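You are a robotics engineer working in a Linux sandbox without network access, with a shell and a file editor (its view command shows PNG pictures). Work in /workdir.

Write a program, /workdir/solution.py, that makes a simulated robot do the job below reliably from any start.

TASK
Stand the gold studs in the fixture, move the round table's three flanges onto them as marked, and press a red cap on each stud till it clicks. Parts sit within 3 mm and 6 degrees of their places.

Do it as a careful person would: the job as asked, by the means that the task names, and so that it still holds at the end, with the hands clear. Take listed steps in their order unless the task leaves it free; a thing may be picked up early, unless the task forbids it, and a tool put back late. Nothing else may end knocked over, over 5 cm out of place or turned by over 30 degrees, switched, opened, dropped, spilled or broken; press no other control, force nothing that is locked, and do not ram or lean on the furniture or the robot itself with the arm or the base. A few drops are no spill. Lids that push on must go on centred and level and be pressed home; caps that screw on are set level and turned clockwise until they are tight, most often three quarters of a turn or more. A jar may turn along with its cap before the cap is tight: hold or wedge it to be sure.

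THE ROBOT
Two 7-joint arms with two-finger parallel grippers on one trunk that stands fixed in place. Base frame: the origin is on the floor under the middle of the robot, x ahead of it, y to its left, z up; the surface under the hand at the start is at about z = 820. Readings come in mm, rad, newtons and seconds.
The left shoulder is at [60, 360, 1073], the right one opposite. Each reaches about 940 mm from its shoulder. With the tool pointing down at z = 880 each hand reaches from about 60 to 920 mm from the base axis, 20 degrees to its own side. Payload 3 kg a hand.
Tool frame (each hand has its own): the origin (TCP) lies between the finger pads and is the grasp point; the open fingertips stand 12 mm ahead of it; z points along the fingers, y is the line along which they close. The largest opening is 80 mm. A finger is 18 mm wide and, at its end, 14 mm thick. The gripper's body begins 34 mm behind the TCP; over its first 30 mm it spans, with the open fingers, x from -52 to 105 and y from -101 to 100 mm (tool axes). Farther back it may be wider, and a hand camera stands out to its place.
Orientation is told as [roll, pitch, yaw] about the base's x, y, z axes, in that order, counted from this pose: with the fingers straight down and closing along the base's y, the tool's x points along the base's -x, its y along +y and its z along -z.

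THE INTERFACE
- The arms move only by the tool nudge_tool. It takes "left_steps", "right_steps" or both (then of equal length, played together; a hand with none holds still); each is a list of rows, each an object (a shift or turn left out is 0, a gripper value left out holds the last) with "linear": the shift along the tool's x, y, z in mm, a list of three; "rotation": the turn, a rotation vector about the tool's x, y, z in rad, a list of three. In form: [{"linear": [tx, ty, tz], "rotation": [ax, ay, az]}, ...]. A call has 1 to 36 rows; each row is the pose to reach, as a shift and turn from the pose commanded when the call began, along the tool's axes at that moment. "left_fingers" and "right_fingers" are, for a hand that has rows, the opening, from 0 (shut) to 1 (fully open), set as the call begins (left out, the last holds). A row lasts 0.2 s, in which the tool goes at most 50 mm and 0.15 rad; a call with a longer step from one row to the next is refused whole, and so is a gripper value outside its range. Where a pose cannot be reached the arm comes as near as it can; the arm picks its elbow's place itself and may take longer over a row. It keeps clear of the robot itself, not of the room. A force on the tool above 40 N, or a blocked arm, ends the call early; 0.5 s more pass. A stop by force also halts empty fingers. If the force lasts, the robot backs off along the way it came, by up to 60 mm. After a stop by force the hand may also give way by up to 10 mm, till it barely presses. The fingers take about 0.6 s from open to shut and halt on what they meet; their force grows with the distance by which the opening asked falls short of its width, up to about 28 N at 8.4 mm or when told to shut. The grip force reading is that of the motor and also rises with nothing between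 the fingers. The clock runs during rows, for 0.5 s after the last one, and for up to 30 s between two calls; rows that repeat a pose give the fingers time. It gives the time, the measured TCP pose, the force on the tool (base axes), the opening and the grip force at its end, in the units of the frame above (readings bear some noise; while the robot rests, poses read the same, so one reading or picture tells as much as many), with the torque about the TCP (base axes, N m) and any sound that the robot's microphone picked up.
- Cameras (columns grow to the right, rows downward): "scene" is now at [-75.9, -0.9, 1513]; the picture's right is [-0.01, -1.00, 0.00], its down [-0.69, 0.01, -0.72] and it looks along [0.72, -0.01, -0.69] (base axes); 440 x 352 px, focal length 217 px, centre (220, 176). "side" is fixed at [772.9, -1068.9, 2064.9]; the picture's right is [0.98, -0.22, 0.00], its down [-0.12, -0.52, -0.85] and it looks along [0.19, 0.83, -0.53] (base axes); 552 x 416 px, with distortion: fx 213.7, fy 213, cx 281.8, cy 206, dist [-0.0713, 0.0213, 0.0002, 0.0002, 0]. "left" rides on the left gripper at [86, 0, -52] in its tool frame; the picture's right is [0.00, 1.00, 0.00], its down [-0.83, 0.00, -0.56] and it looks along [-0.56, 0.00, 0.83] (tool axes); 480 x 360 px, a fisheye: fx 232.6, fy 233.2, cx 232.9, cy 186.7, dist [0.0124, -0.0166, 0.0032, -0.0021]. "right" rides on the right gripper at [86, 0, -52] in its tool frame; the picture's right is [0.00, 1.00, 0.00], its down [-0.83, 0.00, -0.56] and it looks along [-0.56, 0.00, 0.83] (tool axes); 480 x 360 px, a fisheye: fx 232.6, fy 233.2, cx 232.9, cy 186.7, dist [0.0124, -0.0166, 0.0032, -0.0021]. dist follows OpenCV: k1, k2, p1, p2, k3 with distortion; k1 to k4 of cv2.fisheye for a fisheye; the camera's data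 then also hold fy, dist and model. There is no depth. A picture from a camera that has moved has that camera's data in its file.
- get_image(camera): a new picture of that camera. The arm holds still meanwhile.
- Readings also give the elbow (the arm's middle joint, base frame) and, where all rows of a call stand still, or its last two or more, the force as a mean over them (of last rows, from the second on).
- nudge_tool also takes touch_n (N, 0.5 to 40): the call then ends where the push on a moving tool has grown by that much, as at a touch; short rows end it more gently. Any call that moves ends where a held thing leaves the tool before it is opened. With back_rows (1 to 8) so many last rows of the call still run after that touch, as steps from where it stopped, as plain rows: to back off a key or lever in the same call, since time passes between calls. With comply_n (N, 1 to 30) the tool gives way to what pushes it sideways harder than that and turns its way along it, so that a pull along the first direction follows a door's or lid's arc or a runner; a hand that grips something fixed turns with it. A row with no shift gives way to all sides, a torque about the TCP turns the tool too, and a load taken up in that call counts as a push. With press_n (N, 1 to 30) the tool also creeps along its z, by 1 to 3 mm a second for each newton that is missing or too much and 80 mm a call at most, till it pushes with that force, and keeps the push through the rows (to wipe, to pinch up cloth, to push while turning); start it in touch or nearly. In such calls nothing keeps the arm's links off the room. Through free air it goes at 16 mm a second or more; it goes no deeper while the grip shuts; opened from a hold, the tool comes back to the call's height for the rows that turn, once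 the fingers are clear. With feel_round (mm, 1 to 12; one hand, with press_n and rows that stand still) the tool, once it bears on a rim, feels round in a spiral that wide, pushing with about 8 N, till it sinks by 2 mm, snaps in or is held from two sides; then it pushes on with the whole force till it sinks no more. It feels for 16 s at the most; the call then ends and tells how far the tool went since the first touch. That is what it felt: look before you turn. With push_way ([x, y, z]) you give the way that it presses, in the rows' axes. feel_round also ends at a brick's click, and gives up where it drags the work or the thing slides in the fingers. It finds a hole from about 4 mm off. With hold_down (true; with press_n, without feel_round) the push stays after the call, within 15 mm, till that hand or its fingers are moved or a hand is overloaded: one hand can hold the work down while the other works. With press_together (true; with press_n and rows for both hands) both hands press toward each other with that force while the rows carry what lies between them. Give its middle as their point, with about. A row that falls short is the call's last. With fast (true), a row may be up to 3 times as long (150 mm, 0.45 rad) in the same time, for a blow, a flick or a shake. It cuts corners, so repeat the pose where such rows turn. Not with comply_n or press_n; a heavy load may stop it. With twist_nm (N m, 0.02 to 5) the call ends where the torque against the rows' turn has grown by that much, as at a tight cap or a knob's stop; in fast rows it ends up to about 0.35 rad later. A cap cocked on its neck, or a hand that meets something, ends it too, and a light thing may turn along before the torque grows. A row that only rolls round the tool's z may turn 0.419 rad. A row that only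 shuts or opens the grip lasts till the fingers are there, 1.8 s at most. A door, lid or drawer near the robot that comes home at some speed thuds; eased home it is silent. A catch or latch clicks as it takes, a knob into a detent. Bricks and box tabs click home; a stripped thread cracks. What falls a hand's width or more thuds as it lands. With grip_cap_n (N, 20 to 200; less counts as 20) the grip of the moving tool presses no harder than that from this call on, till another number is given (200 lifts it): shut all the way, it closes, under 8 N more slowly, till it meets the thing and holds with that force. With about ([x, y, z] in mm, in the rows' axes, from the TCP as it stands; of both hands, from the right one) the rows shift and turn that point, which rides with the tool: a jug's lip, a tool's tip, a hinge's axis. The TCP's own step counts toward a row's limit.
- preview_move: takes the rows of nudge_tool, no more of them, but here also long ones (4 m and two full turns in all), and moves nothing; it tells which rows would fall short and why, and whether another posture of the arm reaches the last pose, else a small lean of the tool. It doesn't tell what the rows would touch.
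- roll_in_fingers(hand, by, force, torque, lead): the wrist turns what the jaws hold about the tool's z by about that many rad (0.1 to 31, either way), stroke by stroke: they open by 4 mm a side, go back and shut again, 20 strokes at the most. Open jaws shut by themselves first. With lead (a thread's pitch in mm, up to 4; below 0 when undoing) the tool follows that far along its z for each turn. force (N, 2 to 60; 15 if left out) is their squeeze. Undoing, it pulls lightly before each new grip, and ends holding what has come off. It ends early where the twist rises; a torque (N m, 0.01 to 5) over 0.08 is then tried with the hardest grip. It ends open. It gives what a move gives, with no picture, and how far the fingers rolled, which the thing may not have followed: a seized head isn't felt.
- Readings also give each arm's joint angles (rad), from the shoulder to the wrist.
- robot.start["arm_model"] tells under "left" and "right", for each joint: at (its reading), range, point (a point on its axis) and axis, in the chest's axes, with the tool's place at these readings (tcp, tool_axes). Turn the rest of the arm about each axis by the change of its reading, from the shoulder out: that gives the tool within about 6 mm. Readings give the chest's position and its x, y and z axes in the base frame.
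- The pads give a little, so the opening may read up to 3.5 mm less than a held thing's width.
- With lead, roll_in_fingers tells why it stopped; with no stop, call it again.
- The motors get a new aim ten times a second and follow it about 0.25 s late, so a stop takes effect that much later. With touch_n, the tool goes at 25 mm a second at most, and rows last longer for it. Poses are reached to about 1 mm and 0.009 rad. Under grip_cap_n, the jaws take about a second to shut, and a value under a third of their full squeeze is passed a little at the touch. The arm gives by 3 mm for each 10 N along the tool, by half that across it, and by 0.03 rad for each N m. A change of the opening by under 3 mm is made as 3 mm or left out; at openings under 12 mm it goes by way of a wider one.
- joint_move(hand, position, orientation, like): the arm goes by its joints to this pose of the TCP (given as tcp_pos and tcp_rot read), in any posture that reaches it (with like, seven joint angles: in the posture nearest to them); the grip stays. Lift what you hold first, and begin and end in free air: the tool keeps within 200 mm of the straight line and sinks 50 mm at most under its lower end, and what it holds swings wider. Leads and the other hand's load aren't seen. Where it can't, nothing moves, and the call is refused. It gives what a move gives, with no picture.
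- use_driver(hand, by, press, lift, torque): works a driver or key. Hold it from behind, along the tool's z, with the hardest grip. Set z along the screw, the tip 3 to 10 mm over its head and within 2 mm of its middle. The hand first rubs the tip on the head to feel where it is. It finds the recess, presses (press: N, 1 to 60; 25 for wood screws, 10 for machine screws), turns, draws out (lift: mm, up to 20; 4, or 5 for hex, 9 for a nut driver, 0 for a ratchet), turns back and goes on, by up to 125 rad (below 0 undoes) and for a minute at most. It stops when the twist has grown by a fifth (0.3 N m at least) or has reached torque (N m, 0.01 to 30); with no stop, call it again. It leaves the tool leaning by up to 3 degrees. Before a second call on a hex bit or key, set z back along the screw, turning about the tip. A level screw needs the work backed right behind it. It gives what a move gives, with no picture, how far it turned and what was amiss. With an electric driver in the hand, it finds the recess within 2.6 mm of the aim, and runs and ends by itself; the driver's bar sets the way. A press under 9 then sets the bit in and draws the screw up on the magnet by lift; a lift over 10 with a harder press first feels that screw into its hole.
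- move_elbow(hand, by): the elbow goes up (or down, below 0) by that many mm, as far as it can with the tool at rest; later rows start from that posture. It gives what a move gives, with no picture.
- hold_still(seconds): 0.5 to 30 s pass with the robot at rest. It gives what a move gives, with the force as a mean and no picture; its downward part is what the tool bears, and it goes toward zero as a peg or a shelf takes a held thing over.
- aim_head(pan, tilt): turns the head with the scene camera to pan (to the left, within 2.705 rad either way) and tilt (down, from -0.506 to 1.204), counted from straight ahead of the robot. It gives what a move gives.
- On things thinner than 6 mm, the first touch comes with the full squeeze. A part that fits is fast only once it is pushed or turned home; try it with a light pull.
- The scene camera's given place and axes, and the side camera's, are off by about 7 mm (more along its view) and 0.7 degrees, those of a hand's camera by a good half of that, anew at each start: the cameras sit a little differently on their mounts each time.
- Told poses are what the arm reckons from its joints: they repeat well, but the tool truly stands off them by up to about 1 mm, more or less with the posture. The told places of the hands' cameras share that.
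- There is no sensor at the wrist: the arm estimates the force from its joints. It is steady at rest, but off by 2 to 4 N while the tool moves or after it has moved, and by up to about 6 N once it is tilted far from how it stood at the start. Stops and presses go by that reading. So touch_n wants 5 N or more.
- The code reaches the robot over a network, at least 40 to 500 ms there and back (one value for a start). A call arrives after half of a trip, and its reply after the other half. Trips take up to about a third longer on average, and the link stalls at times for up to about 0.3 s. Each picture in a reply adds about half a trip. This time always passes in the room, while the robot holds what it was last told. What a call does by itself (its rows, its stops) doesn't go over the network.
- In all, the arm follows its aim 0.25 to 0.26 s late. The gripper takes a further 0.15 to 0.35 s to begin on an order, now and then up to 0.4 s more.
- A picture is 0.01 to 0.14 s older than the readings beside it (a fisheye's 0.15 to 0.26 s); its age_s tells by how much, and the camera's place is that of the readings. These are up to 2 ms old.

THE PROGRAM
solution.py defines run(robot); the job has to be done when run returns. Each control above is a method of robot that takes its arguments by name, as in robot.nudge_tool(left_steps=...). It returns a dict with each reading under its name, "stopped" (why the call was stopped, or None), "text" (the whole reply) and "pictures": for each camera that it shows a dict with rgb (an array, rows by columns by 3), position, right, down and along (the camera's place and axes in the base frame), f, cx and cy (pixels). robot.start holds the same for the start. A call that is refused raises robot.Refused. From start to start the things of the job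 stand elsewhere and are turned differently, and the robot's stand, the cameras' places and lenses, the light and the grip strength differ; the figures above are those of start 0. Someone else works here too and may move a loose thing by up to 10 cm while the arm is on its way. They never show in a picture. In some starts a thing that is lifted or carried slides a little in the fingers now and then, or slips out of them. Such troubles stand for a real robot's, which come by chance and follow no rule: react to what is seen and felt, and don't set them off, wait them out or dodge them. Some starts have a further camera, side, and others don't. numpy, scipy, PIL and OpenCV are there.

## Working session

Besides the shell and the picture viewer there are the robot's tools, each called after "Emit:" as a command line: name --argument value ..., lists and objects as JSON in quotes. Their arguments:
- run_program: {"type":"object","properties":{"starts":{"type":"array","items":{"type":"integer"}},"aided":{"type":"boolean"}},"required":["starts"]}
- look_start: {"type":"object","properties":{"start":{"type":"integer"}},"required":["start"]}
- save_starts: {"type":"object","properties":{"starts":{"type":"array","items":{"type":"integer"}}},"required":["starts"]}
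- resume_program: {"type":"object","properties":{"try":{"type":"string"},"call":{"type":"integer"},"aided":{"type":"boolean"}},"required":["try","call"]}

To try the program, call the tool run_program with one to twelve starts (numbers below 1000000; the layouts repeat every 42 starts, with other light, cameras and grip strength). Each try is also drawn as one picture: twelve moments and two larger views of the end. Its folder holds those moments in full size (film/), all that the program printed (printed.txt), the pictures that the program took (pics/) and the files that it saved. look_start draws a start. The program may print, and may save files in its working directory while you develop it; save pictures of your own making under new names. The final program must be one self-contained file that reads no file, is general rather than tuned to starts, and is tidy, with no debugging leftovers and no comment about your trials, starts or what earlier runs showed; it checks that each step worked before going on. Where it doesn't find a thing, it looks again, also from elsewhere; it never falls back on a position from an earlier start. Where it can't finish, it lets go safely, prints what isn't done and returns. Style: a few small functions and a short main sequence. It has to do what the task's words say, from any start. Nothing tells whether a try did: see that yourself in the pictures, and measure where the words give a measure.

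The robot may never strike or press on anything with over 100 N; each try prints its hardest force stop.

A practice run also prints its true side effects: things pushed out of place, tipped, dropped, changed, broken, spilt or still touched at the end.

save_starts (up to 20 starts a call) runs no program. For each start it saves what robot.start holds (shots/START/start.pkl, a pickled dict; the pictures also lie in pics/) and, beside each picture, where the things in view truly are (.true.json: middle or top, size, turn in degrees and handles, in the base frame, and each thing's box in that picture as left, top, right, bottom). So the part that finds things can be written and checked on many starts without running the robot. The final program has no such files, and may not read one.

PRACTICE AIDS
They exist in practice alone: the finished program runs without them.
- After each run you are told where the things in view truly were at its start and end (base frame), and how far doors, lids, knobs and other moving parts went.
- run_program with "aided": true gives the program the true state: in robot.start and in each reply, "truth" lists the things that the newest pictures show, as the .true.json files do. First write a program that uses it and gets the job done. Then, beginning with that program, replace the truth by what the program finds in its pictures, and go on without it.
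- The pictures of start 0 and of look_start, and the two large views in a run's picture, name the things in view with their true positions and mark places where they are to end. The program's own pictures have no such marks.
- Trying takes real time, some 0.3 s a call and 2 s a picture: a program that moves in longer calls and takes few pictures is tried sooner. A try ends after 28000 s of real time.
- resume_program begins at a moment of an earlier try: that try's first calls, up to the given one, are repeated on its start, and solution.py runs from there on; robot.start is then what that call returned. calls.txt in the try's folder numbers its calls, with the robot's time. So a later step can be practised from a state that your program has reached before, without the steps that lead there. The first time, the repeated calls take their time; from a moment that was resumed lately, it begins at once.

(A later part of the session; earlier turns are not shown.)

```bash
cd /workdir && cat src/b_arm.py src/k_job.py
```

```text
# ---------------------------------------------------------------- arms

class Arm:
    """One arm with its hand and camera."""

    def __init__(self, robot, side):
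        self.robot, self.side, self.sign = robot, side, 1 if side == "left" else -1
        self.shoulder = np.array([60.0, 360.0 * self.sign, 1073.0])
        self.rest = pose_at([400, 480 * self.sign, 1080], 0)
        self.mount, self.bias, self.casts = np.zeros(6), np.zeros(3), []
        self.opening, self.held, self.grip = 80.0, None, None
        self.note(robot.start, self.rest)

    @property
    def parked(self):
        return self.at(self.rest)

    def note(self, reply, expected):
        """Takes the readings; the yaw is counted on, so that it tells how far the wrist is wound."""
        self.axes = Rotation.from_euler("xyz", reply[self.side + "_tcp_rot"]).as_matrix() * [-1, 1, -1]
        yaw = expected[3] + wrap(bearing(self.axes[:, 1]) - 90 - expected[3])
        pitch = np.degrees(np.arctan2(self.axes[2, 0], -self.axes[2, 2]))
        self.pose = pose_at(reply[self.side + "_tcp_pos"] + self.bias, yaw, pitch)
        self.width = reply[self.side + "_grip_width"]
        return reply

    def rows(self, poses):
        turns = Rotation.from_matrix(self.axes.T @ tool_axes(poses)).as_rotvec()
        for before, turn in zip(turns, turns[1:]):
            if norm(turn - before) > np.pi:
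                turn -= 2 * np.pi * unit(turn)
        shifts = (poses[:, :3] - self.pose[:3]) @ self.axes
        return {self.side + "_steps": [{"linear": s.tolist(), "rotation": t.tolist()} for s, t in zip(shifts, turns)]}

    def nudge(self, poses, **options):
        reply = self.robot.nudge_tool(**self.rows(poses), **options)
        return self.note(reply, (self.pose + poses[-1]) / 2)

    def check_load(self):
        """Keeps track of what the hand holds; raises Trouble if that is gone."""
        if self.held:
            self.held.pose = self.carried(self.pose)
            if self.width < 4:
                raise Trouble(f"a {self.held.kind} has slipped out")

    def at(self, pose):
        return norm(self.pose[:3] - pose[:3]) < 4 and norm(self.pose[3:] - pose[3:]) < 2.5

    def move(self, *goals):
        """Goes straight from goal to goal; raises Trouble if it is stopped, falls short or loses what it holds."""
        poses = trace([self.pose, *np.repeat(goals, 2, 0)[:-1]], 26 if self.held and self.held.kind not in FLANGES else 45, 7.5)
        for some in np.array_split(poses, len(poses) // 23 + 1):
            stopped = self.nudge(some)["stopped"]
            self.check_load()
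            if not stopped and not self.at(some[-1]) and norm(self.pose - some[-1]) < 25:
                stopped = self.nudge(between(self.pose, some[-1], 5, 2))["stopped"]
            if stopped or not self.at(some[-1]):
                raise Trouble(f"the {self.side} hand did not get there ({stopped or 'out of reach'})")

    def feel(self, goal, step=4.0, force=7):
        """Goes slowly toward the goal, and tries again after an early touch; tells whether it was held up."""
        for _ in range(2):
            self.nudge(between(self.pose, goal, max(step, norm(goal[:3] - self.pose[:3]) / 35), 3), touch_n=force)
            self.check_load()
            if norm(goal[:3] - self.pose[:3]) < 7:
                return False
        return True

    @contextmanager
    def visit(self, goal, **options):
        """Feels its way to the goal, and in the end comes back the same way, whatever has happened."""
        start = self.pose
        try:
            yield self.feel(goal, **options)
        finally:
            for _ in range(2):
                if not self.nudge(between(self.pose, start, 12, 5))["stopped"]:
                    break
        self.check_load()

    def press(self, force, rows=4, **options):
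        return self.nudge(np.tile(self.pose, (rows, 1)), press_n=force, **options)

    def fingers(self, opening):
        self.opening = opening
        self.nudge(self.pose[None], **{self.side + "_fingers": opening / 80})

    def look(self):
        self.note(self.robot.hold_still(seconds=0.5), self.pose)
        return View(self.robot.get_image(camera=self.side)["pictures"][self.side], self)

    def can_follow(self, path):
        try:
            return "every row is in reach" in self.robot.preview_move(**self.rows(trace([self.pose, *path], 200, 25)))["text"]
        except self.robot.Refused:
            return False

    def wound(self, poses):
        """The same poses, with each yaw counted from the middle of the wrist's range."""
        middle = bearing(poses[..., :3] - self.shoulder) - 45 * self.sign
        return pose_at(poses[..., :3], middle + wrap(poses[..., 3] - middle), poses[..., 4])

    def strain(self, poses):
        """How awkward poses are for this arm: 0 is easy, and from 100 on they are out of reach."""
        tool = tool_axes(poses)[..., 2]
        hub = poses[..., :3] - 207 * tool - self.shoulder
        outward = heading(bearing(hub))
        forward = np.sum(tool * outward, -1)
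        wrist = hub - 88 * unit(outward - tool * forward[..., None])
        reach = norm(wrist, axis=-1)
        forearm = np.arcsin(wrist[..., 2] / reach) - np.arccos(np.minimum((reach ** 2 + 47624) / (785.6 * reach), 1))
        bend = np.degrees(forearm - np.arctan2(tool[..., 2], forward)) - 12
        twist = wrap(self.sign * (poses[..., 3] - bearing(hub)) + 45)
        excess = np.maximum([reach - 670, 340 - reach, 15 - bend, abs(twist) - 130, -self.sign * hub[..., 1] - 590], 0)
        return np.tensordot([2, 1, 2, 3, 1.5], excess, 1)

    def take(self, part):
        """Notes how the part sits in the hand."""
        offset = (part.centre - self.pose[:3]) @ self.axes * [1, part.flat, 1]
        self.held, part.pressed, self.grip = part, False, pose_at(offset, *(part.pose[3:] - self.pose[3:]))

    def carried(self, poses):
        """The held part's poses for poses of the hand."""
        yaw, pitch, roll = (poses[..., 3:] + self.grip[3:]).T
        return pose_at(placed(self.grip[None, :3], poses)[..., 0, :], yaw, wrap(pitch), roll)

    def load(self):
        """Points on what the hand holds, in the tool's frame."""
        if not self.held:
            return np.zeros((0, 3))
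        return (placed(SKINS[self.held.kind], self.carried(self.pose)) - self.pose[:3]) @ tool_axes(self.pose)


# ---------------------------------------------------------------- assembling

def offset(cell, part):
    """How far a part is from the nearest place for it."""
    return min(part.centre - places(cell, part.kind), key=norm)


def over_place(cell, part):
    aligned = abs(wrap(2 * (part.pose[3] - cell.station.yaw - 90))) < 8 and norm(part.pose[4:]) < 12 if part.flat else part.standing
    return aligned and norm(offset(cell, part)[:2]) < {"stud": 2.2, "cap": 9}.get(part.kind, 3.5)


def in_place(cell, part):
    return over_place(cell, part) and -4 < offset(cell, part)[2] < 2.2 and (part.pressed or part.kind == "stud")


def free_place(cell, kind):
    taken = [part.centre - offset(cell, part) for part in cell.all(kind) if over_place(cell, part)]
    return next(place for place in places(cell, kind) if all(norm(place - other) > 1 for other in taken))


def hover(cell, arm, poses, lift, opening):
    """Goes to just above the best of the poses, and gives that pose."""
    spaces = room(hand_skin(opening), poses, cell.obstacles(*cell.all(*FLANGES, "cap"))[1:], 12)
    option = cell.begin((arm, [shifted(pose, lift * UP), pose]) for _, pose, _ in cell.ranked([arm], poses, -8 * spaces))
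    if not option:
        raise Trouble("the fixture is out of reach")
    cell.focus = option[1][-1][:3]
    return option[1][-1]


def holding(arm, centre, yaws):
    """Poses of the upright hand that bring the middle of what it holds to the centre."""
    poses = pose_at(centre, yaws)
    return shifted(poses, centre - arm.carried(poses)[..., :3])


def take_up(cell, part):
    """Picks the part up from above with the left hand; if that cannot get at it, the part is moved elsewhere."""
    if not pick(cell, part, plain_grips, [cell.left]):
        gather(cell, [part])
        raise Trouble(f"a {part.kind} was out of the left hand's reach")
    return cell.left


def seat_stud(cell, stud):
    arm, place = take_up(cell, stud), free_place(cell, "stud")
    goal = hover(cell, arm, holding(arm, place, np.arange(0, 360, 30)), 14, 25)
    with arm.visit(shifted(goal, -3 * UP), step=2, force=6):
        if arm.pose[2] > goal[2] + 1.6:
            arm.press(8, feel_round=3)
        if norm((arm.pose - goal)[:3] / [1, 1, 1.3]) > 5:
            raise Trouble("a stud has not found its pocket")
        release(cell, arm)
    stud.pose[:3] = place
    confirm(cell, stud, look(cell, arm))


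def examine(cell, arm):
    """Looks at how a flange sits in the hand."""
    flange, view = arm.held, arm.look().furnish(cell.station.prisms()[:1])
    *centre, yaw, pitch, _ = arm.carried(arm.pose)
    flange.choose([view], np.vstack([pose_at(centre + grid(6, 2), yaw + turn, pitch) for turn in range(-12, 13, 2)]))
    flange.fit([view])
    if not flange.shows_in([view]):
        raise Trouble(f"the {flange.kind} flange was not made out in the hand")
    arm.take(flange)


def lay_flange(cell, flange):
    arm, (place,) = take_up(cell, flange), places(cell, flange.kind)
    examine(cell, arm)
    yaw = cell.station.yaw - 90 - wrap(2 * arm.grip[3]) / 2
    goal = hover(cell, arm, holding(arm, place + 8 * UP, [yaw]), 30, 32)
    with arm.visit(goal, step=2.5, force=6):
        if arm.pose[2] > goal[2] + 12:
            raise Trouble(f"the {flange.kind} flange does not go over its studs")
        release(cell, arm)
    flange.pose[:3] = place


def cap_stud(cell, cap):
    arm, place = take_up(cell, cap), free_place(cell, "cap")
    goal = hover(cell, arm, holding(arm, place, np.arange(0, 360, 30)), 30, 30)
    with arm.visit(goal, step=2.5, force=6):
        if arm.pose[2] > goal[2] + 15:
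            arm.press(8, feel_round=5)
        if arm.pose[2] > goal[2] + 15:
            arm.grip[4] += 180
            raise Trouble("a cap does not go over its stud; it may be upside down")
        clicked = any(arm.press(force).get("heard") for force in (20, 26))
        arm.nudge(shifted(arm.pose, 6 * UP)[None])      # takes the push off
        release(cell, arm)
    cap.pose[:3], cap.pressed = place, clicked


def press_home(cell, part):
    """Pushes a flange or a cap down with the fingertips, which also measures how high it sits."""
    arm, place = cell.left, part.centre - offset(cell, part)
    opening, force, top = (34, 10, 3) if part.flat else (0, 30, 12)
    goal = hover(cell, arm, pose_at(place + (top + 12.5) * UP, cell.station.yaw + np.r_[0, 180]), 38, opening)
    arm.fingers(opening)
    with arm.visit(shifted(goal, -3 * UP), step=3, force=6):
        arm.press(force)
        part.pose[:3], part.pressed = place + (arm.pose[2] - goal[2]) * UP, True
    if not in_place(cell, part):
        raise Trouble(f"a {part.kind} does not go home")


def inspect(cell):
    """Looks at the whole fixture, each seat from two sides."""
    views = [look_at(cell, [cell.left], cell.station.point(FIXTURE_X, y, 850), yaw, 45, 170) for y in SEATS_Y for yaw in (35, -35)]
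    review(cell, [view for view in views if view])


def gather(cell, parts):
    """Brings one of the parts nearer to hand in the surest way there is: with the fingers, else with the rake."""
    parts = sorted(parts, key=lambda part: (cell.station.local(part.centre)[0] > -310, -norm(cell.station.local(part.centre)[:2])))
    small, low = [part for part in parts if not part.flat], [part for part in parts if part.centre[2] < TABLE_TOP]
    beside = [other for other in cell.parts if other not in parts and (other is cell.rake or not over_place(cell, other))
              and other.centre[2] < TABLE_TOP and gap(np.vstack([part.points() for part in parts]), other.prisms()).min() < 25]
    ways = [(tidy, parts, 2.4), (tidy, parts, 1.4), (tidy, beside, 1.4), (shove, small, 20), (rake_out, small, 22),
            (tidy, parts, 0.3), (rake_out, small, 999), (shove, low, 999), (rake_out, small, 999, small), (roll, small),
            (tidy, parts, -2.2)]
    if not any(way(cell, part, *options) for way, some, *options in ways for part in some):
        stuck = cell.chance.choice(parts)
        cell.focus, stuck.glimpsed = stuck.centre, True
        raise Trouble(f"a {parts[0].kind} is out of reach")


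def advance(cell):
    """Takes the next step of the job, going by what is known; tells whether there was one."""
    if cell.rake and cell.rake not in cell.parts:
        find_rake(cell)
    take_stock(cell)
    todo = [part for part in cell.all(*NEEDED) if not in_place(cell, part)]
    high = [part for part in todo if part.kind != "stud" and over_place(cell, part)]
    studs, flanges, caps = ([part for part in todo if part.kind in kinds] for kinds in (["stud"], FLANGES, ["cap"]))
    lowered = [part for part in flanges if part.centre[2] < TABLE_TOP]
    remote = [part for part in studs + caps + lowered if part not in high and not at_hand(cell, part)]
    stage = (bool(studs), bool(flanges), bool(caps))
    if high:
        press_home(cell, high[0])
    elif remote:
        gather(cell, remote)
    elif rake_is_out(cell):
        return_rake(cell)
    elif stage != cell.inspected and not studs:
        inspect(cell)
        cell.inspected = stage
    elif studs:
        seat_stud(cell, studs[0])
    elif lowered:
        lay_flange(cell, lowered[0])
    elif flanges:
        gather(cell, flanges)
    elif caps:
        cap_stud(cell, caps[0])
    else:
        return False
    return True


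def recover(cell):
    """After a setback: puts down what the hands still hold, and looks at where it happened."""
    cell.inspected = None
    for arm in cell.arms:
        arm.note(cell.robot.hold_still(seconds=0.5), arm.pose)
        if arm.held and arm.width < 4:
            arm.held, cell.focus = None, arm.held.centre
        if arm.held:
            set_aside(cell, arm)
    if cell.focus is not None:
        on_table = norm(cell.station.local(cell.focus)[:2]) < TABLE_RADIUS and cell.focus[2] > 880
        look_round(cell, np.r_[cell.focus[:2], 895 if on_table else 840])


def work(cell):
    """Goes on step by step till the job is done, or till too many setbacks come in a row."""
    for _ in range(300):
        try:
            if cell.setbacks:
                recover(cell)
            if not cell.seats:
                survey(cell)
            if not advance(cell):
                return
            cell.setbacks = 0
        except (Trouble, cell.robot.Refused) as trouble:
            print("Setback:", trouble)
            cell.setbacks += 1
            if cell.setbacks > 8:
                return


def attempt(step, cell, *arguments):
    with suppress(Trouble, cell.robot.Refused):
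        step(cell, *arguments)


def lower(cell, arm):
    with arm.visit(pose_at([*arm.pose[:2], BENCH], *arm.pose[3:])):
        release(cell, arm)


def empty_hands(cell):
    """What the hands still hold goes to the free bench, or else onto whatever is below them."""
    for step, arm in product((set_aside, lower), cell.arms):
        if arm.held:
            attempt(step, cell, arm)


def withdraw(cell):
    """Leaves things safe and tidy, whether the job is done or not."""
    empty_hands(cell)
    if rake_is_out(cell) and cell.rake in cell.parts:
        attempt(return_rake, cell)
        empty_hands(cell)
    for arm in cell.arms:
        attempt(Cell.park, cell, arm)


def report(cell):
    missing = {kind: count - sum(in_place(cell, part) for part in cell.all(kind)) for kind, count in NEEDED.items()}
    undone = [f"{count} {kind}{' flange' * (kind in FLANGES)} not in place" for kind, count in missing.items() if count]
    undone += ["the spare flange is not back in its place"] * int(rake_is_out(cell))
    print("Not done: " + ", ".join(undone) if undone else "Done.")


def run(robot):
    cell = Cell(robot)
    work(cell)
    withdraw(cell)
    report(cell)
```

```bash
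cd /workdir && cat src/i_put.py src/j_rake.py src/f_cell.py
```

```text
# ---------------------------------------------------------------- putting down

def resting(arm, centres, yaws, pitch):
    """Poses of the hand that set the held part on the bench at these places."""
    poses = pose_at(centres, yaws, pitch)
    poses[:, :2] -= (arm.carried(poses) - poses)[:, :2]
    lowest = min(placed(arm.load(), poses[0])[:, 2].min() + 0.6, placed(hand_skin(0), poses[0])[:, 2].min() - 1.2)
    return shifted(poses, (BENCH - lowest) * UP)


def release(cell, arm):
    part = arm.held
    part.pose, arm.held, cell.focus = arm.carried(arm.pose), None, arm.pose[:3]
    arm.fingers(min(arm.width + 15, 80))
    cell.parts.append(part)
    return part


def handy(cell, arm, pose):
    """Whether the held part, set down from this pose, can be gripped for its next step."""
    part = Part(arm.held.kind, arm.carried(pose))
    part.pose[5] = 0
    if part.flat or part.standing:
        part.pose[4] = 0
        return part.kind == "rake" or at_hand(cell, part)
    return any(approaches(cell, part, tipping_grips(part), cell.arms, 4))


def put_down(cell, arm, poses, costs):
    """Sets the held part down from the best free and handy one of the poses, and checks that it rests there."""
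    prisms, skin = widened(cell.obstacles()[1:], 4), np.vstack([hand_skin(arm.width + 15), arm.load()])
    free = room(skin, poses, prisms, 2) > 1
    poses = [pose for _, pose, _ in cell.ranked([arm], poses[free], costs[free])]
    poses = chain((pose for pose in poses[:150] if handy(cell, arm, pose)), poses)
    paths = (way_in(cell, pose, arm.width + 15, prisms, arm.load(), prisms) for pose in poses)
    option = cell.begin((arm, path[1:]) for path in paths if path)
    if not option:
        raise Trouble(f"there is no place for a {arm.held.kind}")
    with arm.visit(option[1][-1], step=3.5, force=6):
        part = release(cell, arm)
    part.pose[4:] = LYING[part.kind] if part.lying else 0, 0
    part.pose[2] += BENCH - part.points()[:, 2].min()
    confirm(cell, part, look(cell, arm))


def tipped_pitch(arm):
    """The pitch at which the hand sets its part down: on its foot, if the grip allows that."""
    part, pitch = arm.carried(arm.pose), arm.pose[4]
    if arm.held.flat or abs(pitch - TIPPING_PITCH) > 1.5 or abs(part[4]) < 45:
        return pitch
    if abs(part[4]) > 135:
        return pitch + 83
    return min(pitch - part[4] - 7, 60) if part[4] < 0 and abs(wrap(arm.grip[3])) < 25 else pitch


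def set_aside(cell, arm):
    """Puts the held part on the free bench before the fixture: standing ones in rows, others in the open."""
    x, y, yaws = combinations([-430, -385, -340], np.arange(-720, 350, 22), np.arange(0, 360, 30))
    places, kind = cell.station.point(x, y, 830), arm.held.kind
    poses = resting(arm, places, yaws, tipped_pitch(arm))
    parts, space = arm.carried(poses), gap(places, cell.obstacles()[1:], 130)
    distance = norm((places - arm.held.centre)[:, :2], axis=1)
    costs, strain = 0.03 * distance + 30 * (distance < 50), cell.left.strain(pose_at(places, -70))
    if arm.held.flat:
        costs += strain + 0.8 * (130 - space) + (kind == "rake") * 0.1 * abs(places[:, 1])
    elif abs(parts[0, 4]) < 45:
        costs += strain + 0.6 * (x + 430) + 500 * (space < 33)
    else:
        next_grips = pose_at(places + 6 * UP, parts[:, 3], TIPPING_PITCH)
        blocked = ~clear(hand_skin(30), next_grips, cell.obstacles()[1:], 5)
        costs += 0.4 * (130 - space) + 12 * (x < -400) + 80 * blocked + np.minimum(*(other.strain(next_grips) for other in cell.arms))
    put_down(cell, arm, poses, costs)


def tidy(cell, part, margin=2.4):
    """Brings a part to the free bench, or one step nearer to standing there; tells whether it could be gripped."""
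    arm = pick(cell, part, any_grips, cell.arms, margin)
    if arm:
        set_aside(cell, arm)
    return bool(arm)


# ---------------------------------------------------------------- pushing parts to where the fingers can take them

RAKE_PLACE, RAKE_LEVELS, RAKE_OVER = (-180, -940, 823), (828.5, 834.5), 841.5
RAKE_SKIN = np.vstack([SKINS["rake"], rod(10, (-14, -30), 3) - [46, 0, 0]])
RAKE_EDGES = [      # a point on the edge, the angle of its normal, and how unsure a push with it is
    (34.7, 21.2, 61, 0), (42.6, 16.8, 61, 3), (26.8, 25.6, 61, 3), (49.6, 13, 61, 10), (57.3, 6.5, 30, 22), (59, 0, 0, 26),
    (0, 35.5, 90, 12), (-34.7, 21.2, 119, 0), (-26.8, 25.6, 119, 3)]
FINGERTIPS = ((0, (-14, 14)), (80, (40, 54)), (80, (-54, -40)))      # an opening, and the tip's two sides (tool y)
RAKE_HOLE = [(0, 0, normal, -10) for normal in (30, 90, 150)]       # a lying cap is caught in the middle hole
EASY_PLACES = np.array([      # where the hand gets at a part, and how narrow each place is
    *((-191, y, 0) for y in range(-120, 121, 20)), (-175, -128, 0), (-160, -138, 0), (-145, -143, 0), (-128, -154, 8),
    (-113, -167, 12), (-101, -175, 12), (-89, -181, 10), (-76, -188, 8), (-66, -201, 3), (-55, -208, 3), (-38, -200, 3),
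    (-55, -265, 0), (-65, -285, 0), (-70, -305, 0), (-75, -325, 0), (-135, -350, 0), (-160, 140, 0), (-130, 160, 0)])
WIDE_PLACES = np.array([(-165, 165, 0), (-165, -130, 40)])      # the same for a flange


def find_rake(cell):
    """Looks for the spare studded flange, which serves as a rake, where it was last or where it belongs."""
    place = cell.rake.centre if cell.rake else cell.station.point(*RAKE_PLACE)
    views = []
    for _ in range(4):
        views += filter(None, [look_at(cell, cell.arms, place * [1, 1, 0] + 823 * UP, None, 65, 200, views)])
        if len(views) > 1:
            rake = best_part("rake", views, grid(120, 6) + [*place[:2], 823])
            if rake.shows_in(views):
                if cell.rake and abs(wrap(rake.pose[3] - cell.rake.pose[3])) > 90:
                    rake.pose[3] += 180
                cell.rake_home = cell.rake_home if cell.rake else rake.pose.copy()
                cell.rake, cell.parts = rake, cell.parts + [rake]
                return
    raise Trouble("the spare flange was not found")


def rake_is_out(cell):
    if not cell.rake:
        return False
    change = cell.rake.pose - cell.rake_home
    return cell.rake.leaning or norm(change[:3]) > 15 or abs(wrap(change[3])) > 15


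def fetch_rake(cell):
    """Brings the rake to the free bench, where both hands can take it in any way."""
    if not any(tidy(cell, cell.rake, margin) for margin in (2.4, 0.3)):
        raise Trouble("the spare flange is out of reach")


def return_rake(cell):
    """Puts the rake back as it was found, by a grip that also suits that place."""
    arm, home = cell.right, Part("rake", cell.rake_home)
    hands = rake_grips(home, *RAKE_HOLDS)[:, :-2]
    costs = 2 * arm.strain(hands) + 500 * (room(hand_skin(25), hands, cell.obstacles(cell.rake)[1:]) < 7)
    if cell.rake.leaning or not pick(cell, cell.rake, lambda rake: rake_grips(rake, *RAKE_HOLDS, costs), [arm]):
        return fetch_rake(cell)
    offsets, turns = np.vstack([ring(0, 1), ring(8, 6)] * 3), np.repeat([0, -5, 5], 7)
    poses = resting(arm, home.centre + offsets, home.pose[3] - arm.grip[3] + turns, arm.pose[4])
    put_down(cell, arm, poses, norm(offsets, axis=1) + abs(turns))


def goals_for(cell, part):
    """The easy places that are in reach and not where the part already is: x, y, z, and how awkward each is."""
    x, y, narrowness = (WIDE_PLACES if part.flat else EASY_PLACES).T
    goals = cell.station.point(x, y, 822.5)
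    hands = pose_at(goals + 15 * UP, bearing(goals - cell.station.origin), 17)
    strain = np.minimum(*(arm.strain(hands) for arm in cell.arms)) - 50 * part.standing
    crowded = gap(goals, cell.obstacles(part, cell.rake)[FIXED:]) < 30
    usable = (strain < 135) & (norm((goals - part.centre)[:, :2], axis=1) > 10)
    return np.c_[goals, narrowness + 40 * crowded + 0.5 * np.maximum(strain - 85, 0)][usable]


def remoteness(cell, goals, points):
    """How far points on the bench are from the goals; a push that is barred counts as a long way."""
    points = (points * [1, 1, 0] + 822.5 * UP)[:, None]
    ways, prisms = goals[:, :3] - points, cell.station.prisms()[1:]
    ahead = gap(points + np.linspace(0.1, 1, 10)[:, None, None, None] * ways, prisms, 6).min(0) < 5
    behind = gap(points - 30 * unit(ways) + 10 * UP, prisms, 16) < 15
    under = np.maximum(TABLE_RADIUS - norm((points[:, 0] - cell.station.origin)[:, :2], axis=1), 0)
    lengths = norm(ways, axis=-1)
    return (lengths + goals[:, 3] + (lengths > 10) * (150 * ahead + 90 * behind)).min(1) + under


def barriers(cell, margin, *ignored):
    """What a pushing tool has to avoid: the furniture, by the margin, and the loose parts."""
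    prisms = cell.obstacles(cell.rake, *ignored)
    return np.vstack([widened(prisms[1:FIXED], margin), widened(prisms[FIXED:], 1.5)])


def strokes(cell, part, skin, starts, margin, within, ignored=()):
    """Straight pushes that bring a part nearer to an easy place, and within so much of it: cost, start's number, shift.

    The best come first; pushes like those that were made before cost more."""
    (poses, ways, doubts), prisms, goals = starts, barriers(cell, margin, part, *ignored), goals_for(cell, part)
    doubts = doubts + 30 * cell.repeats(poses)
    foot, others = part.points()[part.points()[:, 2] < part.centre[2]] + UP, cell.obstacles(part, cell.rake, *ignored)
    k, found, most = np.arange(len(poses)), [], min(within, remoteness(cell, goals, part.centre[None])[0] - 6)
    for length in (0, *range(8, 32, 4), *range(32, 150, 8)):
        moves = max(length - 5, 0) * heading(np.arange(0, 360, 10))
        passable = gap(foot + moves[:, None], others, 4).min(1) > min(gap(foot, others).min(), 0.5) - 0.3
        k = k[passable[ways[k] // 10]]
        k = k[clear(skin, shifted(poses[k], length * heading(ways[k])), prisms)]
        left = remoteness(cell, goals, part.centre + moves)[ways[k] // 10]
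        found.append(np.c_[doubts[k] * (0.5 + length / 60) + 0.15 * length + left, k, length * heading(ways[k])][left < most])
    found = np.vstack(found)
    return [(cost, int(k), np.array(shift)) for cost, k, *shift in found[np.argsort(found[:, 0])]]


def sweep(arm, poses, rise):
    """Feels its way from pose to pose as far as it gets, and comes back; given a rise, it lifts off the last stretch."""
    with ExitStack() as way_back:
        if not any(way_back.enter_context(arm.visit(pose, step=5, force=9)) for pose in poses[:-1]):
            start = arm.pose
            arm.feel(poses[-1], step=5, force=9)
            arm.nudge(between(arm.pose, shifted(arm.pose, rise * UP) if rise else start, 12, 5))


def find_again(cell, part, start, end):
    """Looks for a part after a push from start to end."""
    cell.parts.remove(part)
    cell.tried.append(start)
    cell.focus = part.centre + (end - start)[:3]
    look_round(cell, cell.focus)


def finger_starts(cell, part, sides):
    """Poses of the hand with the fingertip, between two sides (tool y), just behind a part or in a flange's middle hole.

    Also gives the ways to push from them, and how unsure that is."""
    way, yaw, pitch, aside, level = combinations(range(0, 360, 10), range(0, 360, 15), (0, 16, -16, 35), (0, -6, 6), (2, 5, 8))
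    floor = part.centre[2] - 6.3 if part.flat else part.points()[:, 2].min()
    poses = pose_at(np.outer(floor + level + tip_drop(pitch), UP), yaw, pitch)
    tips, ahead = placed(np.array([*product((-9, 9), sides, (12.5, 4))]), poses) * [1, 1, 0], heading(way)
    lead = np.einsum("ijk,ik->ij", tips - tips.mean(1, keepdims=True), ahead).max(1)
    slack = (3.5 + lead + ((part.centre - part.points()) @ ahead.T).max(0)) * (not part.flat)
    poses[:, :2] = (part.centre - tips.mean(1) - slack[:, None] * ahead + aside[:, None] * heading(way + 90))[:, :2]
    doubts = 0.5 * abs((way - yaw + 45) % 90 - 45) + 1.5 * abs(aside) + 0.1 * abs(pitch) + level * (5 if part.flat else 1)
    return poses, way, doubts + np.minimum(*(arm.strain(poses) for arm in cell.arms))


def finger_plans(cell, part, found):
    """Arm, path and opening for each stroke (cost, start, shift, opening) that a hand can get to, the best first."""
    for _, start, shift, opening in sorted(found, key=lambda stroke: stroke[0]):
        for arm, pose, _ in cell.ranked(cell.arms, start[None], 0):
            path = way_in(cell, pose, opening, widened(cell.obstacles(part if part.flat else None), 0.5))
            if path:
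                yield arm, path + [shifted(pose, shift)], opening


def finger_stroke(cell, part, find, dip=0):
    """Makes the best stroke of those that `find` gives, lower by the dip, and looks again; tells whether there was one."""
    plan = close_in(cell, part, lambda: finger_plans(cell, part, find()))
    if plan:
        arm, (_, _, start, end), *_ = plan
        sweep(arm, shifted(np.array([start, end]), -dip * UP), 3 * dip)
        find_again(cell, part, start, end)
    return bool(plan)


def shoves(cell, part, within):
    """Pushes with the shut fingers or with one finger of the open hand."""
    for opening, sides in FINGERTIPS:
        starts = finger_starts(cell, part, sides)
        for cost, k, shift in strokes(cell, part, hand_skin(opening), starts, 1.5, within)[:80]:
            yield cost, starts[0][k], shift, opening


def rolls(cell, cap):
    """Strokes of a fingertip just over a lying cap that would roll it nearer to an easy place."""
    way, yaw, behind, aside = combinations(cap.pose[3] + np.r_[-90, 90], np.arange(0, 360, 10), (5, 2, -1, -3), (0, -5, 5))
    moves, goals = (behind + 7)[:, None] * heading(way), goals_for(cell, cap)
    tips = cap.centre + 21 * UP - behind[:, None] * heading(way) + aside[:, None] * heading(way + 90)
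    gains = remoteness(cell, goals, cap.centre[None]) - remoteness(cell, goals, cap.centre + moves)
    for opening, sides in FINGERTIPS:
        starts, skin = pose_at(tips - np.mean(sides) * heading(yaw + 90), yaw), hand_skin(opening) + 3.5 * UP
        free = [clear(skin, shifted(starts, share * moves), barriers(cell, 1, cap)) for share in (0, 1, 2)]
        for k in np.flatnonzero(np.all(free, 0) & (gains > 3)):
            yield abs(aside[k]) - 3 * behind[k], starts[k], 2 * moves[k], opening


def shove(cell, part, within):
    return finger_stroke(cell, part, lambda: shoves(cell, part, within))


def roll(cell, part):
    return part.kind == "cap" and part.lying and finger_stroke(cell, part, lambda: rolls(cell, part), dip=3.5)


def rake_starts(part):
    """Poses of the rake with an edge just behind the part, the ways to push from them, and how unsure that is."""
    levels = [level for level in RAKE_LEVELS if level - 2 < part.points()[:, 2].max()]
    edges = np.array(RAKE_EDGES + RAKE_HOLE if part.kind == "cap" and part.lying else RAKE_EDGES)
    way, edge, mirror, lean, level = combinations(np.arange(0, 360, 10), range(len(edges)), (1, -1), (0, -12, 12, -24, 24), levels)
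    x, y, normal, doubt = (edges[edge] * np.c_[mirror ** 2, mirror, mirror, mirror ** 2]).T
    facing, yaw = heading(way + lean), way + lean - normal
    body = part.points()[part.points()[:, 2] > RAKE_LEVELS[0] - 4]
    slack = np.where(edge < len(RAKE_EDGES), 4.5 + ((part.centre - body) @ facing.T).max(0), -3)
    rakes = pose_at(part.centre - slack[:, None] * facing - x[:, None] * heading(yaw) - y[:, None] * heading(yaw + 90), yaw)
    rakes[:, 2] = level
    return rakes, way, doubt + 0.5 * abs(lean) + 3 * (level - RAKE_LEVELS[0])


def rake_ways(rake, prisms):
    """Ways for the rake to its first pose: down from above, level in under the round table, and down again."""
    lifted = pose_at([*rake[:2], RAKE_OVER], rake[3])
    for length, early, way in product((0, 30, 60, 95, 130), (0, 16), heading(np.arange(0, 360, 20))):
        path = [shifted(lifted, length * way + 90 * UP), shifted(lifted, length * way), shifted(lifted, early * way), rake]
        if early <= length and (length or way[0] == 1) and clear(RAKE_SKIN, trace(path, 6), prisms).all():
            yield np.array([shifted(path[1], 22 * UP), *path[1:]])


def rake_plans(cell, part, *limits):
    """The strokes that a hand can make, the best first: arm, the rake's path and last rise, and the grip's turn and pitch."""
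    (turns, pitches), hand, alone = RAKE_HOLDS, hand_skin(10), Part("rake", pose_at([0, 0, 823], 0))
    usable = np.flatnonzero(clear(hand_skin(25), rake_hands(alone.pose, turns, pitches), alone.prisms(), 1.5))
    fitting, ways, starts, prisms = {}, {}, rake_starts(part), barriers(cell, 2)
    found = [(cost - 4 * margin, (number, margin), shift) for margin in (5, 2)
             for cost, number, shift in strokes(cell, part, RAKE_SKIN, starts, margin, *limits)]
    for _, key, shift in sorted(found, key=lambda stroke: stroke[0]):
        rake, holds = starts[0][key[0]], fitting.get(key, usable)
        rise = (RAKE_OVER - rake[2]) * (norm(rake[:2] - part.centre[:2]) < 10)
        for share in (0, 1, 0.5, 0.25, 0.75)[key in fitting:]:
            holds = holds[clear(hand, rake_hands(shifted(rake, share * shift), turns[holds], pitches[holds]), prisms)]
            fitting.setdefault(key, holds)
        holds = holds[clear(hand, rake_hands(shifted(rake, shift + rise * UP), turns[holds], pitches[holds]), prisms)]
        costs = 0.2 * pitches[holds] + 10 * (abs(np.sin(np.radians(turns[holds]))) < 0.4)
        for arm, _, k in cell.ranked(cell.arms, rake_hands(rake, turns[holds], pitches[holds]), costs)[:6]:
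            turn, pitch = turns[holds[k]], pitches[holds[k]]
            if key not in ways:
                ways[key] = list(islice(rake_ways(rake, barriers(cell, key[1])), 30))
            for path in ways[key]:
                hands = rake_hands(trace(path, 5), turn, pitch)
                if arm.strain(hands).max() < 85 and clear(hand, hands, prisms).all():
                    yield arm, np.vstack([path, shifted(rake, shift)]), rise, turn, pitch
                    break
            else:
                fitting[key] = fitting[key][fitting[key] != holds[k]]


def rake_out(cell, part, *limits):
    """Draws a part some way out from under the round table; tells whether there was a stroke for it."""
    for arm, path, rise, turn, pitch in islice(rake_plans(cell, part, *limits), 12):
        if not cell.rake:
            find_rake(cell)
        if cell.rake.leaning or cell.station.local(cell.rake.centre)[0] > -310:
            fetch_rake(cell)
        hands = rake_hands(path, turn, pitch)
        hands[:, 3] = arm.wound(hands[-2])[3]
        if pick(cell, cell.rake, lambda rake: rake_grips(rake, np.array([turn]), pitch), [arm]):
            if cell.try_travel(arm, hands):
                sweep(arm, hands[1:], rise)
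            set_aside(cell, arm)
            find_again(cell, part, *path[-2:])
            return True
    return False


# ---------------------------------------------------------------- moving about

TABLE_EXIT = ((-60, 60), (-165, 165), (-315, 150), (LANE_X, 130))


class Cell:
    """The robot, and what it knows of its surroundings."""

    def __init__(self, robot):
        self.robot = robot
        self.arms = self.left, self.right = Arm(robot, "left"), Arm(robot, "right")
        self.station, self.seats, self.parts = None, {}, []
        self.rake, self.rake_home, self.tried = None, None, []
        self.focus, self.inspected, self.setbacks, self.chance = None, None, 0, np.random.default_rng(0)

    def all(self, *kinds):
        return [part for part in self.parts if part.kind in kinds]

    def obstacles(self, *ignored):
        return np.vstack([self.station.prisms()] + [part.prisms() for part in self.parts if part not in ignored])

    def repeats(self, poses):
        """How often a grip or a push has already been made from about each of the poses."""
        return sum(norm(poses[:, :3] - pose[:3], axis=1) + abs(wrap(poses[:, 3] - pose[3])) < 25 for pose in self.tried)

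    def leg(self, arm, start, end):
        """The two ends of the lowest way, between two poses or above them, that keeps the hand and its load clear."""
        skin, prisms = np.vstack([hand_skin(arm.width), arm.load()]), self.obstacles()
        ways = [[start, end]] + [[pose_at([*start[:2], z], *start[3:]), pose_at([*end[:2], z], *end[3:])]
                                 for z in max(start[2], end[2]) + np.arange(0, 400, 12)]
        for way in ways:
            if room(skin, between(*way, 14, 7), prisms, 13).min() > 12:
                return way
        raise Trouble("there is no free way")

    def detour(self, start, end):
        """Places by which a load keeps away from the narrow gaps, in which it could not be picked up if it fell."""
        if norm(self.station.local(start)[:2]) < TABLE_RADIUS and start[2] > TABLE_TOP + 30:
            return self.station.point(*np.transpose(TABLE_EXIT), [start[2], start[2], start[2], end[2]])
        lane = self.station.point(LANE_X, np.arange(-940, 240, 40), min(start[2], end[2]))
        places, prisms = np.vstack([start, end, lane]), self.obstacles()[1:]
        prisms[:, 6] = BENCH
        nearness = 70 - gap(np.linspace(places, places[:, None], 15) * [1, 1, 0] + (BENCH + 40) * UP, prisms, 70).clip(0)
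        risks = norm(places - places[:, None], axis=-1) * (400 + np.mean(nearness ** 2, 0))
        totals = risks[0][:, None] + risks + risks[1] + 0.01 * np.tri(len(places))
        return places[list(np.unravel_index(totals.argmin(), totals.shape))]

    def routes(self, arm, goal):
        """Routes to the goal: detours for a load, the direct one, and one that turns the hand where the arm is at ease."""
        easy = arm.shoulder + 520 * heading(bearing(goal[:3] - arm.shoulder)) - 70 * UP
        detour = self.detour(arm.pose[:3], goal[:3]) if arm.held else []
        for places, turn in [(detour, k) for k in (len(detour) - 1, 0, 1)[:len(detour)]] + [([], 0), ([easy, easy], 1)]:
            stops = [pose_at(place, *(arm.pose if k < turn else goal)[3:]) for k, place in enumerate(places)]
            stops = distinct([arm.pose, *stops, goal])
            corners = [pose for start, end in zip(stops, stops[1:]) for pose in self.leg(arm, start, end)]
            yield distinct([arm.pose, *corners, goal])[1:] or [goal]

    def park(self, arm):
        """Puts the empty hand up out of the way, with the arm in its easy posture."""
        if not arm.parked:
            raised = shifted(arm.pose, max(1010 - arm.pose[2], 0) * UP)
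            uncrossed = shifted(raised, [0, arm.sign * max(-150 - arm.sign * raised[1], 0), 0])
            arm.nudge(trace([arm.pose, raised, uncrossed], 40, 7))
            like = [-0.35, -0.6, 0, 2.55, 0, 1.15, -0.35]
            arm.note(self.robot.joint_move(hand=arm.side, position=arm.rest[:3].tolist(), orientation=[0, 0, 0], like=like),
                     arm.rest)

    def try_travel(self, arm, path):
        """Goes to the start of the path if the arm can get there and follow it."""
        self.park(self.right if arm is self.left else self.left)
        for route in self.routes(arm, path[0]):
            if arm.can_follow([*route, *path[1:]]):
                arm.move(*route)
                return True
        return False

    def ranked(self, arms, poses, costs):
        """Arm, pose and the pose's number, from the easiest on; after setbacks the order is stirred."""
        options = []
        for arm in arms:
            wound, strain = arm.wound(poses), arm.strain(poses)
            totals = costs + strain + 0.04 * abs(wound[:, 3] - arm.pose[3]) + 15 * arm.parked
            totals += self.chance.normal(0, 3 * self.setbacks, len(poses))
            options += [(totals[k], arm, wound[k], k) for k in np.flatnonzero(strain < 100)]
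        return [option[1:] for option in sorted(options, key=lambda option: option[0])]

    def begin(self, options):
        """Travels to the first of the options (arm, path, ...) that the arm can follow, and gives it; else None."""
        refused = []
        for option in options:
            arm, path = option[:2]
            if not any(other is arm and norm((path[-1] - pose) / [5, 5, 5, 1, 0.7, 1]) < 18 for other, pose in refused):
                if self.try_travel(arm, path):
                    return option
                refused.append((arm, path[-1]))
            if len(refused) > 10:
                break
        return None
```

```bash
cd /workdir && python t_fs.py 036 | head -150; cat t_fs.py; ls runs | tail -15
```

```text
170 co p22 2.1 F1; br p53 -0.9 F-3; bl p0 3.7 F1 MISS; bl p0 1.5 F-2
175 
186 br p45 -0.3 F2 SLIP; bl p0 -0.3 F2; co p45 3.1 F0
187 bl p22 2.2 F2; br p-6 -0.1 F5; co p0 -0.2 F4 ?; co p-6 3.2 F4
191 bl p6 1.8 F0; co p38 -0.8 F-1 SLIP@3,99; co p38 -0.9 F-1; br p30 -0.5 F-1
210 bl p0 0.0 F0; br p0 0.1 F1; co p-6 1.0 F-1; co p0 -0.1 F1 ?; co p0 -0.3 F0 MISS
211 co p-6 0.1 F2; bl p0 3.0 F2; br p0 1.9 F1
215 bl p0 1.9 F0; br p-12 0.3 F0; co p-24 1.0 F3 SLIP@12,85; co p-24 1.1 F2 SLIP@10,91; co p-24 0.8 F1 SLIP@13,86; co p-24 -0.2 F2 SLIP@55,132; co p-24 1.0 F1
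220 bl p0 0.7 F1; br p38 2.7 F0 SLIP@-345,129; co p17 0.6 F0
237 bl p0 0.4 F0; br p45 -1.0 F0 SLIP@25,-70; br p30 -0.7 F0 SLIP@-352,-210; co p0 2.3 F0
245 bl p0 0.5 F0; bl p0 -0.4 F0 MISS; br p-6 3.4 F3; co p0 -0.1 F0
246 br p45 -0.2 F-1 SLIP@68,-85; br p45 0.3 F-1; bl p0 0.3 F1; co p-6 0.5 F0
import glob,re,sys,numpy as np
from collections import defaultdict
num=lambda s:np.array([float(x) for x in re.findall(r'-?\d+\.?\d*',s)])
for f in sorted(glob.glob(f'runs/{sys.argv[1]}_start*/log.txt')):
    L=open(f).read().split('\n'); out=[]
    for i,l in enumerate(L):
        m=re.search(r'grasp +(left|right) (brass|copper|blue)\[(.*?)\] \[(.*?)\] ([\d.]+)',l)
        if not m: continue
        p,g=num(m[3]),num(m[4]); res=''; z=None
        for l2 in L[i+1:i+16]:
            if 'grasp' in l2: break
            mm=re.search(r"touch_n': 7\} @ \[(.*?)\] F \[(.*?)\]",l2)
            if mm and z is None: z=num(mm[1])[2]; F=num(mm[2])[2]
            mm=re.search(r"\{\} @ \[(.*?)\].*left the tool",l2)
            if mm: res='@%d,%d'%tuple(num(mm[1])[:2])
            if '###' in l2: res=' '+('MISS' if 'missed' in l2 else 'SLIP' if 'slipped' in l2 else '?')+res; break
            if 'confirm' in l2 or 'press_home' in l2: break
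        td=12.5*np.cos(np.radians(g[4]))+9*abs(np.sin(np.radians(g[4])))
        if p[2]>880 or res: out.append('%s p%d %.1f F%d%s'%(m[2][:2],g[4],z-td-(888 if p[2]>880 else 820),F,res))
    print(f[14:17],'; '.join(out))
035_start188
035_start191
035_start194
036_start170
036_start175
036_start186
036_start187
036_start191
036_start210
036_start211
036_start215
036_start220
036_start237
036_start245
036_start246
```

```bash
cd /workdir && for d in runs/036_start*; do echo "== $d"; grep -n -i "force" $d/log.txt | grep -i -v "touch_n" | cut -c1-220 | head -5;  grep -i "hardest" $d/printed.txt; done; cat dev.py
```

```text
== runs/036_start170
449:[1522|1933|c930|v132]   nudge l {'left_fingers': 0.0} @ [-96.5 -33.6 904.6] F [-1.9 -0.5 -1.1] w 25.8 stop: stopped in row 1 (left hand): the force on the tool passed its limit a  
== runs/036_start175
== runs/036_start186
== runs/036_start187
361:[1238|1619|c742|v102]   nudge l {'left_fingers': 0.0} @ [ 45.8  62.6 901.3] F [1.3 1.  3.5] w 16.9 stop: stopped in row 1 (left hand): the force on the tool passed its limit a  
== runs/036_start191
== runs/036_start210
393:[1249|1647|c791|v112]   nudge l {'left_fingers': 0.0} @ [-401.6  334.7  832.7] F [-0.5  0.3 -2. ] w 28.9 stop: stopped in row 1 (left hand): the force on the tool passed its limit a  
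== runs/036_start211
== runs/036_start215
== runs/036_start220
== runs/036_start237
60:[ 273| 587|c165|v28]   nudge r {'right_fingers': 0.0} @ [-252.5 -387.4  845.1] F [ 0.5 -0.3 -0.7] w 12.7 stop: stopped in row 1 (right hand): the force on the tool passed its limit   
== runs/036_start245
329:[1110|1458|c698|v101]   nudge l {'left_fingers': 0.0} @ [-441.2  312.5  832.3] F [-1.2  1.  -1.9] w 29.4 stop: stopped in row 1 (left hand): the force on the tool passed its limit a  
== runs/036_start246
# ---- dev hooks
import pickle, time, functools, traceback, builtins, copy
np.set_printoptions(precision=1, suppress=True, linewidth=200)
REC=[]; T0=time.time(); STATE={'t':0,'truth':[],'calls':0,'depth':0,'cell':None,'last':None}
LOG=open('log.txt','w')
def log(*a): builtins.print('[%4.0f|%4.0f|c%d|v%d]'%(STATE['t'],time.time()-T0,STATE['calls'],len(REC))+' '*STATE['depth'],*a,flush=True,file=LOG)
NP=[0]
def print(*a):
    NP[0]+=1; log('###',*a)
    if NP[0]<9 or 'one' in a[0]: builtins.print('[%d]'%STATE['t'],' '.join(map(str,a))[:110])
def nm(p):
    if isinstance(p,Part):
        c=STATE['cell']
        return '%s%s'%(p.kind,np.r_[c.station.local(p.centre),p.pose[3:5+bool(p.leaning)]] if p.pose is not None else '')
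    if isinstance(p,Arm): return p.side
    if isinstance(p,(list,tuple)): return '['+' '.join(nm(q) for q in p[:12])+']'
    if isinstance(p,(Cell,View)) or callable(p): return ''
    if isinstance(p,np.ndarray) and p.size>7: return 'A%s'%(p.shape,)
    return str(p)
KINDS={'gold stud':'stud','red thread cap':'cap','brass flange':'brass','copper flange':'copper','blue flange':'blue','bare studded flange':'rake'}
def true_of(part):
    ts=[t for t in STATE['truth'] or [] if KINDS.get(t.get('name'))==part.kind]
    if not ts: return ''
    key=lambda t: np.array(t.get('centre',t.get('middle',[0,0,0])),float)
    t=min(ts,key=lambda t:norm(key(t)-part.centre))
    return 'err %s tyaw %s tilt %s'%(part.centre-key(t),t.get('yaw'),t.get('tilt'))
class Spy:
    def __init__(s,r): s.r=r; s.start=r.start; s.Refused=r.Refused
    def __getattr__(s,n):
        def call(**k):
            STATE['calls']+=1
            r=getattr(s.r,n)(**k); STATE['t']=r.get('time_s',STATE['t'])
            if n=='get_image': STATE['truth']=r.get('truth'); STATE['last']=r['pictures'][k['camera']]
            if n=='preview_move' and 'every row is in reach' not in r['text']: log('preview:',r['text'][:110])
            if n=='nudge_tool':
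                side='left' if 'left_steps' in k else 'right'
                if r['stopped'] or r.get('heard') or 'press_n' in k or 'touch_n' in k or side+'_fingers' in k:
                    c=STATE['cell']; p=np.array(r[side+'_tcp_pos'])
                    log('nudge',side[0],{a:(round(b,2) if isinstance(b,float) else b) for a,b in k.items() if 'steps' not in a},'@',c.station.local(p) if c.station else p,'F',np.array(r[side+'_contact_force']),'w',r[side+'_grip_width'],'stop:',str(r['stopped'])[:70],r.get('heard') or '', r['text'].split('\n')[0][:150] if 'feel_round' in k else '')
            return r
        return call
_look=Arm.look
def _look2(self):
    v=_look(self)
    pickle.dump(dict(pic=dict(STATE['last']),side=self.side,pose=self.pose.copy(),axes=self.axes.copy(),width=self.width,mount=self.mount.copy(),truth=STATE['truth']),open('view%03d.pkl'%len(REC),'wb'))
    REC.append(0); return v
Arm.look=_look2
def traced(name,after=None,before=True):
    f=globals()[name]
    def g(*a,**k):
        if before: log(name,*[nm(x) for x in a],k or '')
        STATE['depth']+=1
        try: r=f(*a,**k)
        finally: STATE['depth']-=1
        if after: after(r,*a)
        return r
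    globals()[name]=g
for _n in 'seat_stud lay_flange cap_stud press_home inspect tidy shove roll rake_out return_rake fetch_rake recover set_aside look_round find_rake grasp'.split(): traced(_n)
traced('confirm',lambda r,c,p,v: log('confirm',nm(p),'sup %.2f %.2f'%p.support([v]),true_of(p)),False)
traced('examine',lambda r,c,a: log('examine',nm(a.held),'grip',a.grip,true_of(a.held)),False)
traced('review',lambda r,c,v: log('review',len(v),'lacking',lacking(c),*[nm(p) for p in c.parts if any(norm(p.centre-w.eye)<270 for w in v)]),False)
traced('calibrate',lambda r,a,v,s: log('calibrate',a.side,r[0].origin,'%.2f %.2f'%(r[0].yaw,r[1]),a.mount*[1,1,1,57,57,57]),False)
_sweep=sweep
def sweep(arm,poses,rise):
    c=STATE['cell']; log('sweep',arm.side,*[np.r_[c.station.local(p[:3]),p[3:]] for p in poses],'rise',rise,'grip',arm.grip if arm.held else ''); _sweep(arm,poses,rise)
traced('find_again')
_nudge=Arm.nudge
def _nudge2(self,poses,**o):
    r=_nudge(self,poses,**o)
    if not o and (norm(self.pose[:3]-poses[-1,:3])>4 or norm(self.pose[3:]-poses[-1,3:])>2): log('SHORT',self.side,'at',self.pose,'goal',poses[-1],'rows',len(poses),'from',poses[0],'joints',np.round(r[self.side+'_joint angles'],2).tolist(),r['text'].split('\n')[0][:200])
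    return r
Arm.nudge=_nudge2
_advance=advance
LIMIT=3600; GATHER_ONLY=False
def advance(cell):
    if STATE['t']>LIMIT: print('Not done: time limit'); return False
    r=cell.robot; cell.robot=None
    for a in cell.arms: a.robot=None
    pickle.dump(dict(calls=STATE['calls'],cell={k:v for k,v in cell.__dict__.items() if k in('focus','inspected','setbacks','rake_home','seats','tried')},station=(cell.station.origin,cell.station.yaw),trays=cell.station.trays,parts=[(p.kind,p.pose) for p in cell.parts],pressed=[p.pressed for p in cell.parts],arms=[(a.mount,a.bias,a.pose,a.opening) for a in cell.arms]),open('state%04d.pkl'%STATE['calls'],'wb'))
    cell.robot=r
    for a in cell.arms: a.robot=r
    return _advance(cell)
_init=Cell.__init__
def _init2(self,robot): STATE['cell']=self; _init(self,robot)
Cell.__init__=_init2
def restore(cell,d):
    cell.__dict__.update(d['cell']); cell.station=Station(*d['station']); cell.station.trays=d.get('trays',(-300,215)); cell.parts=[Part(*p) for p in d['parts']]
    for p,q in zip(cell.parts,d.get('pressed',[])): p.pressed=q
    cell.rake=next((p for p in cell.parts if p.kind=='rake'),None)
    for a,(m,b,p,o) in zip(cell.arms,d['arms']): a.mount,a.bias,a.opening=m,b,o; a.note(cell.robot.start,p)
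    STATE['calls']=d['calls']
_seat=seat_stud
def seat_stud(*a):
    if GATHER_ONLY: print('gather done'); raise SystemError
    _seat(*a)
_run=run
def run(robot):
    try: _run(Spy(robot))
    except SystemError: pass
    except Exception:
        log(traceback.format_exc()); builtins.print(traceback.format_exc()[-700:])
```

```bash
cd /workdir && grep -n -B4 -A4 "above 40\|40 N" runs/036_start245/log.txt runs/036_start210/log.txt runs/036_start170/log.txt | cut -c1-260 | head -90
```

```text
(no output)
```

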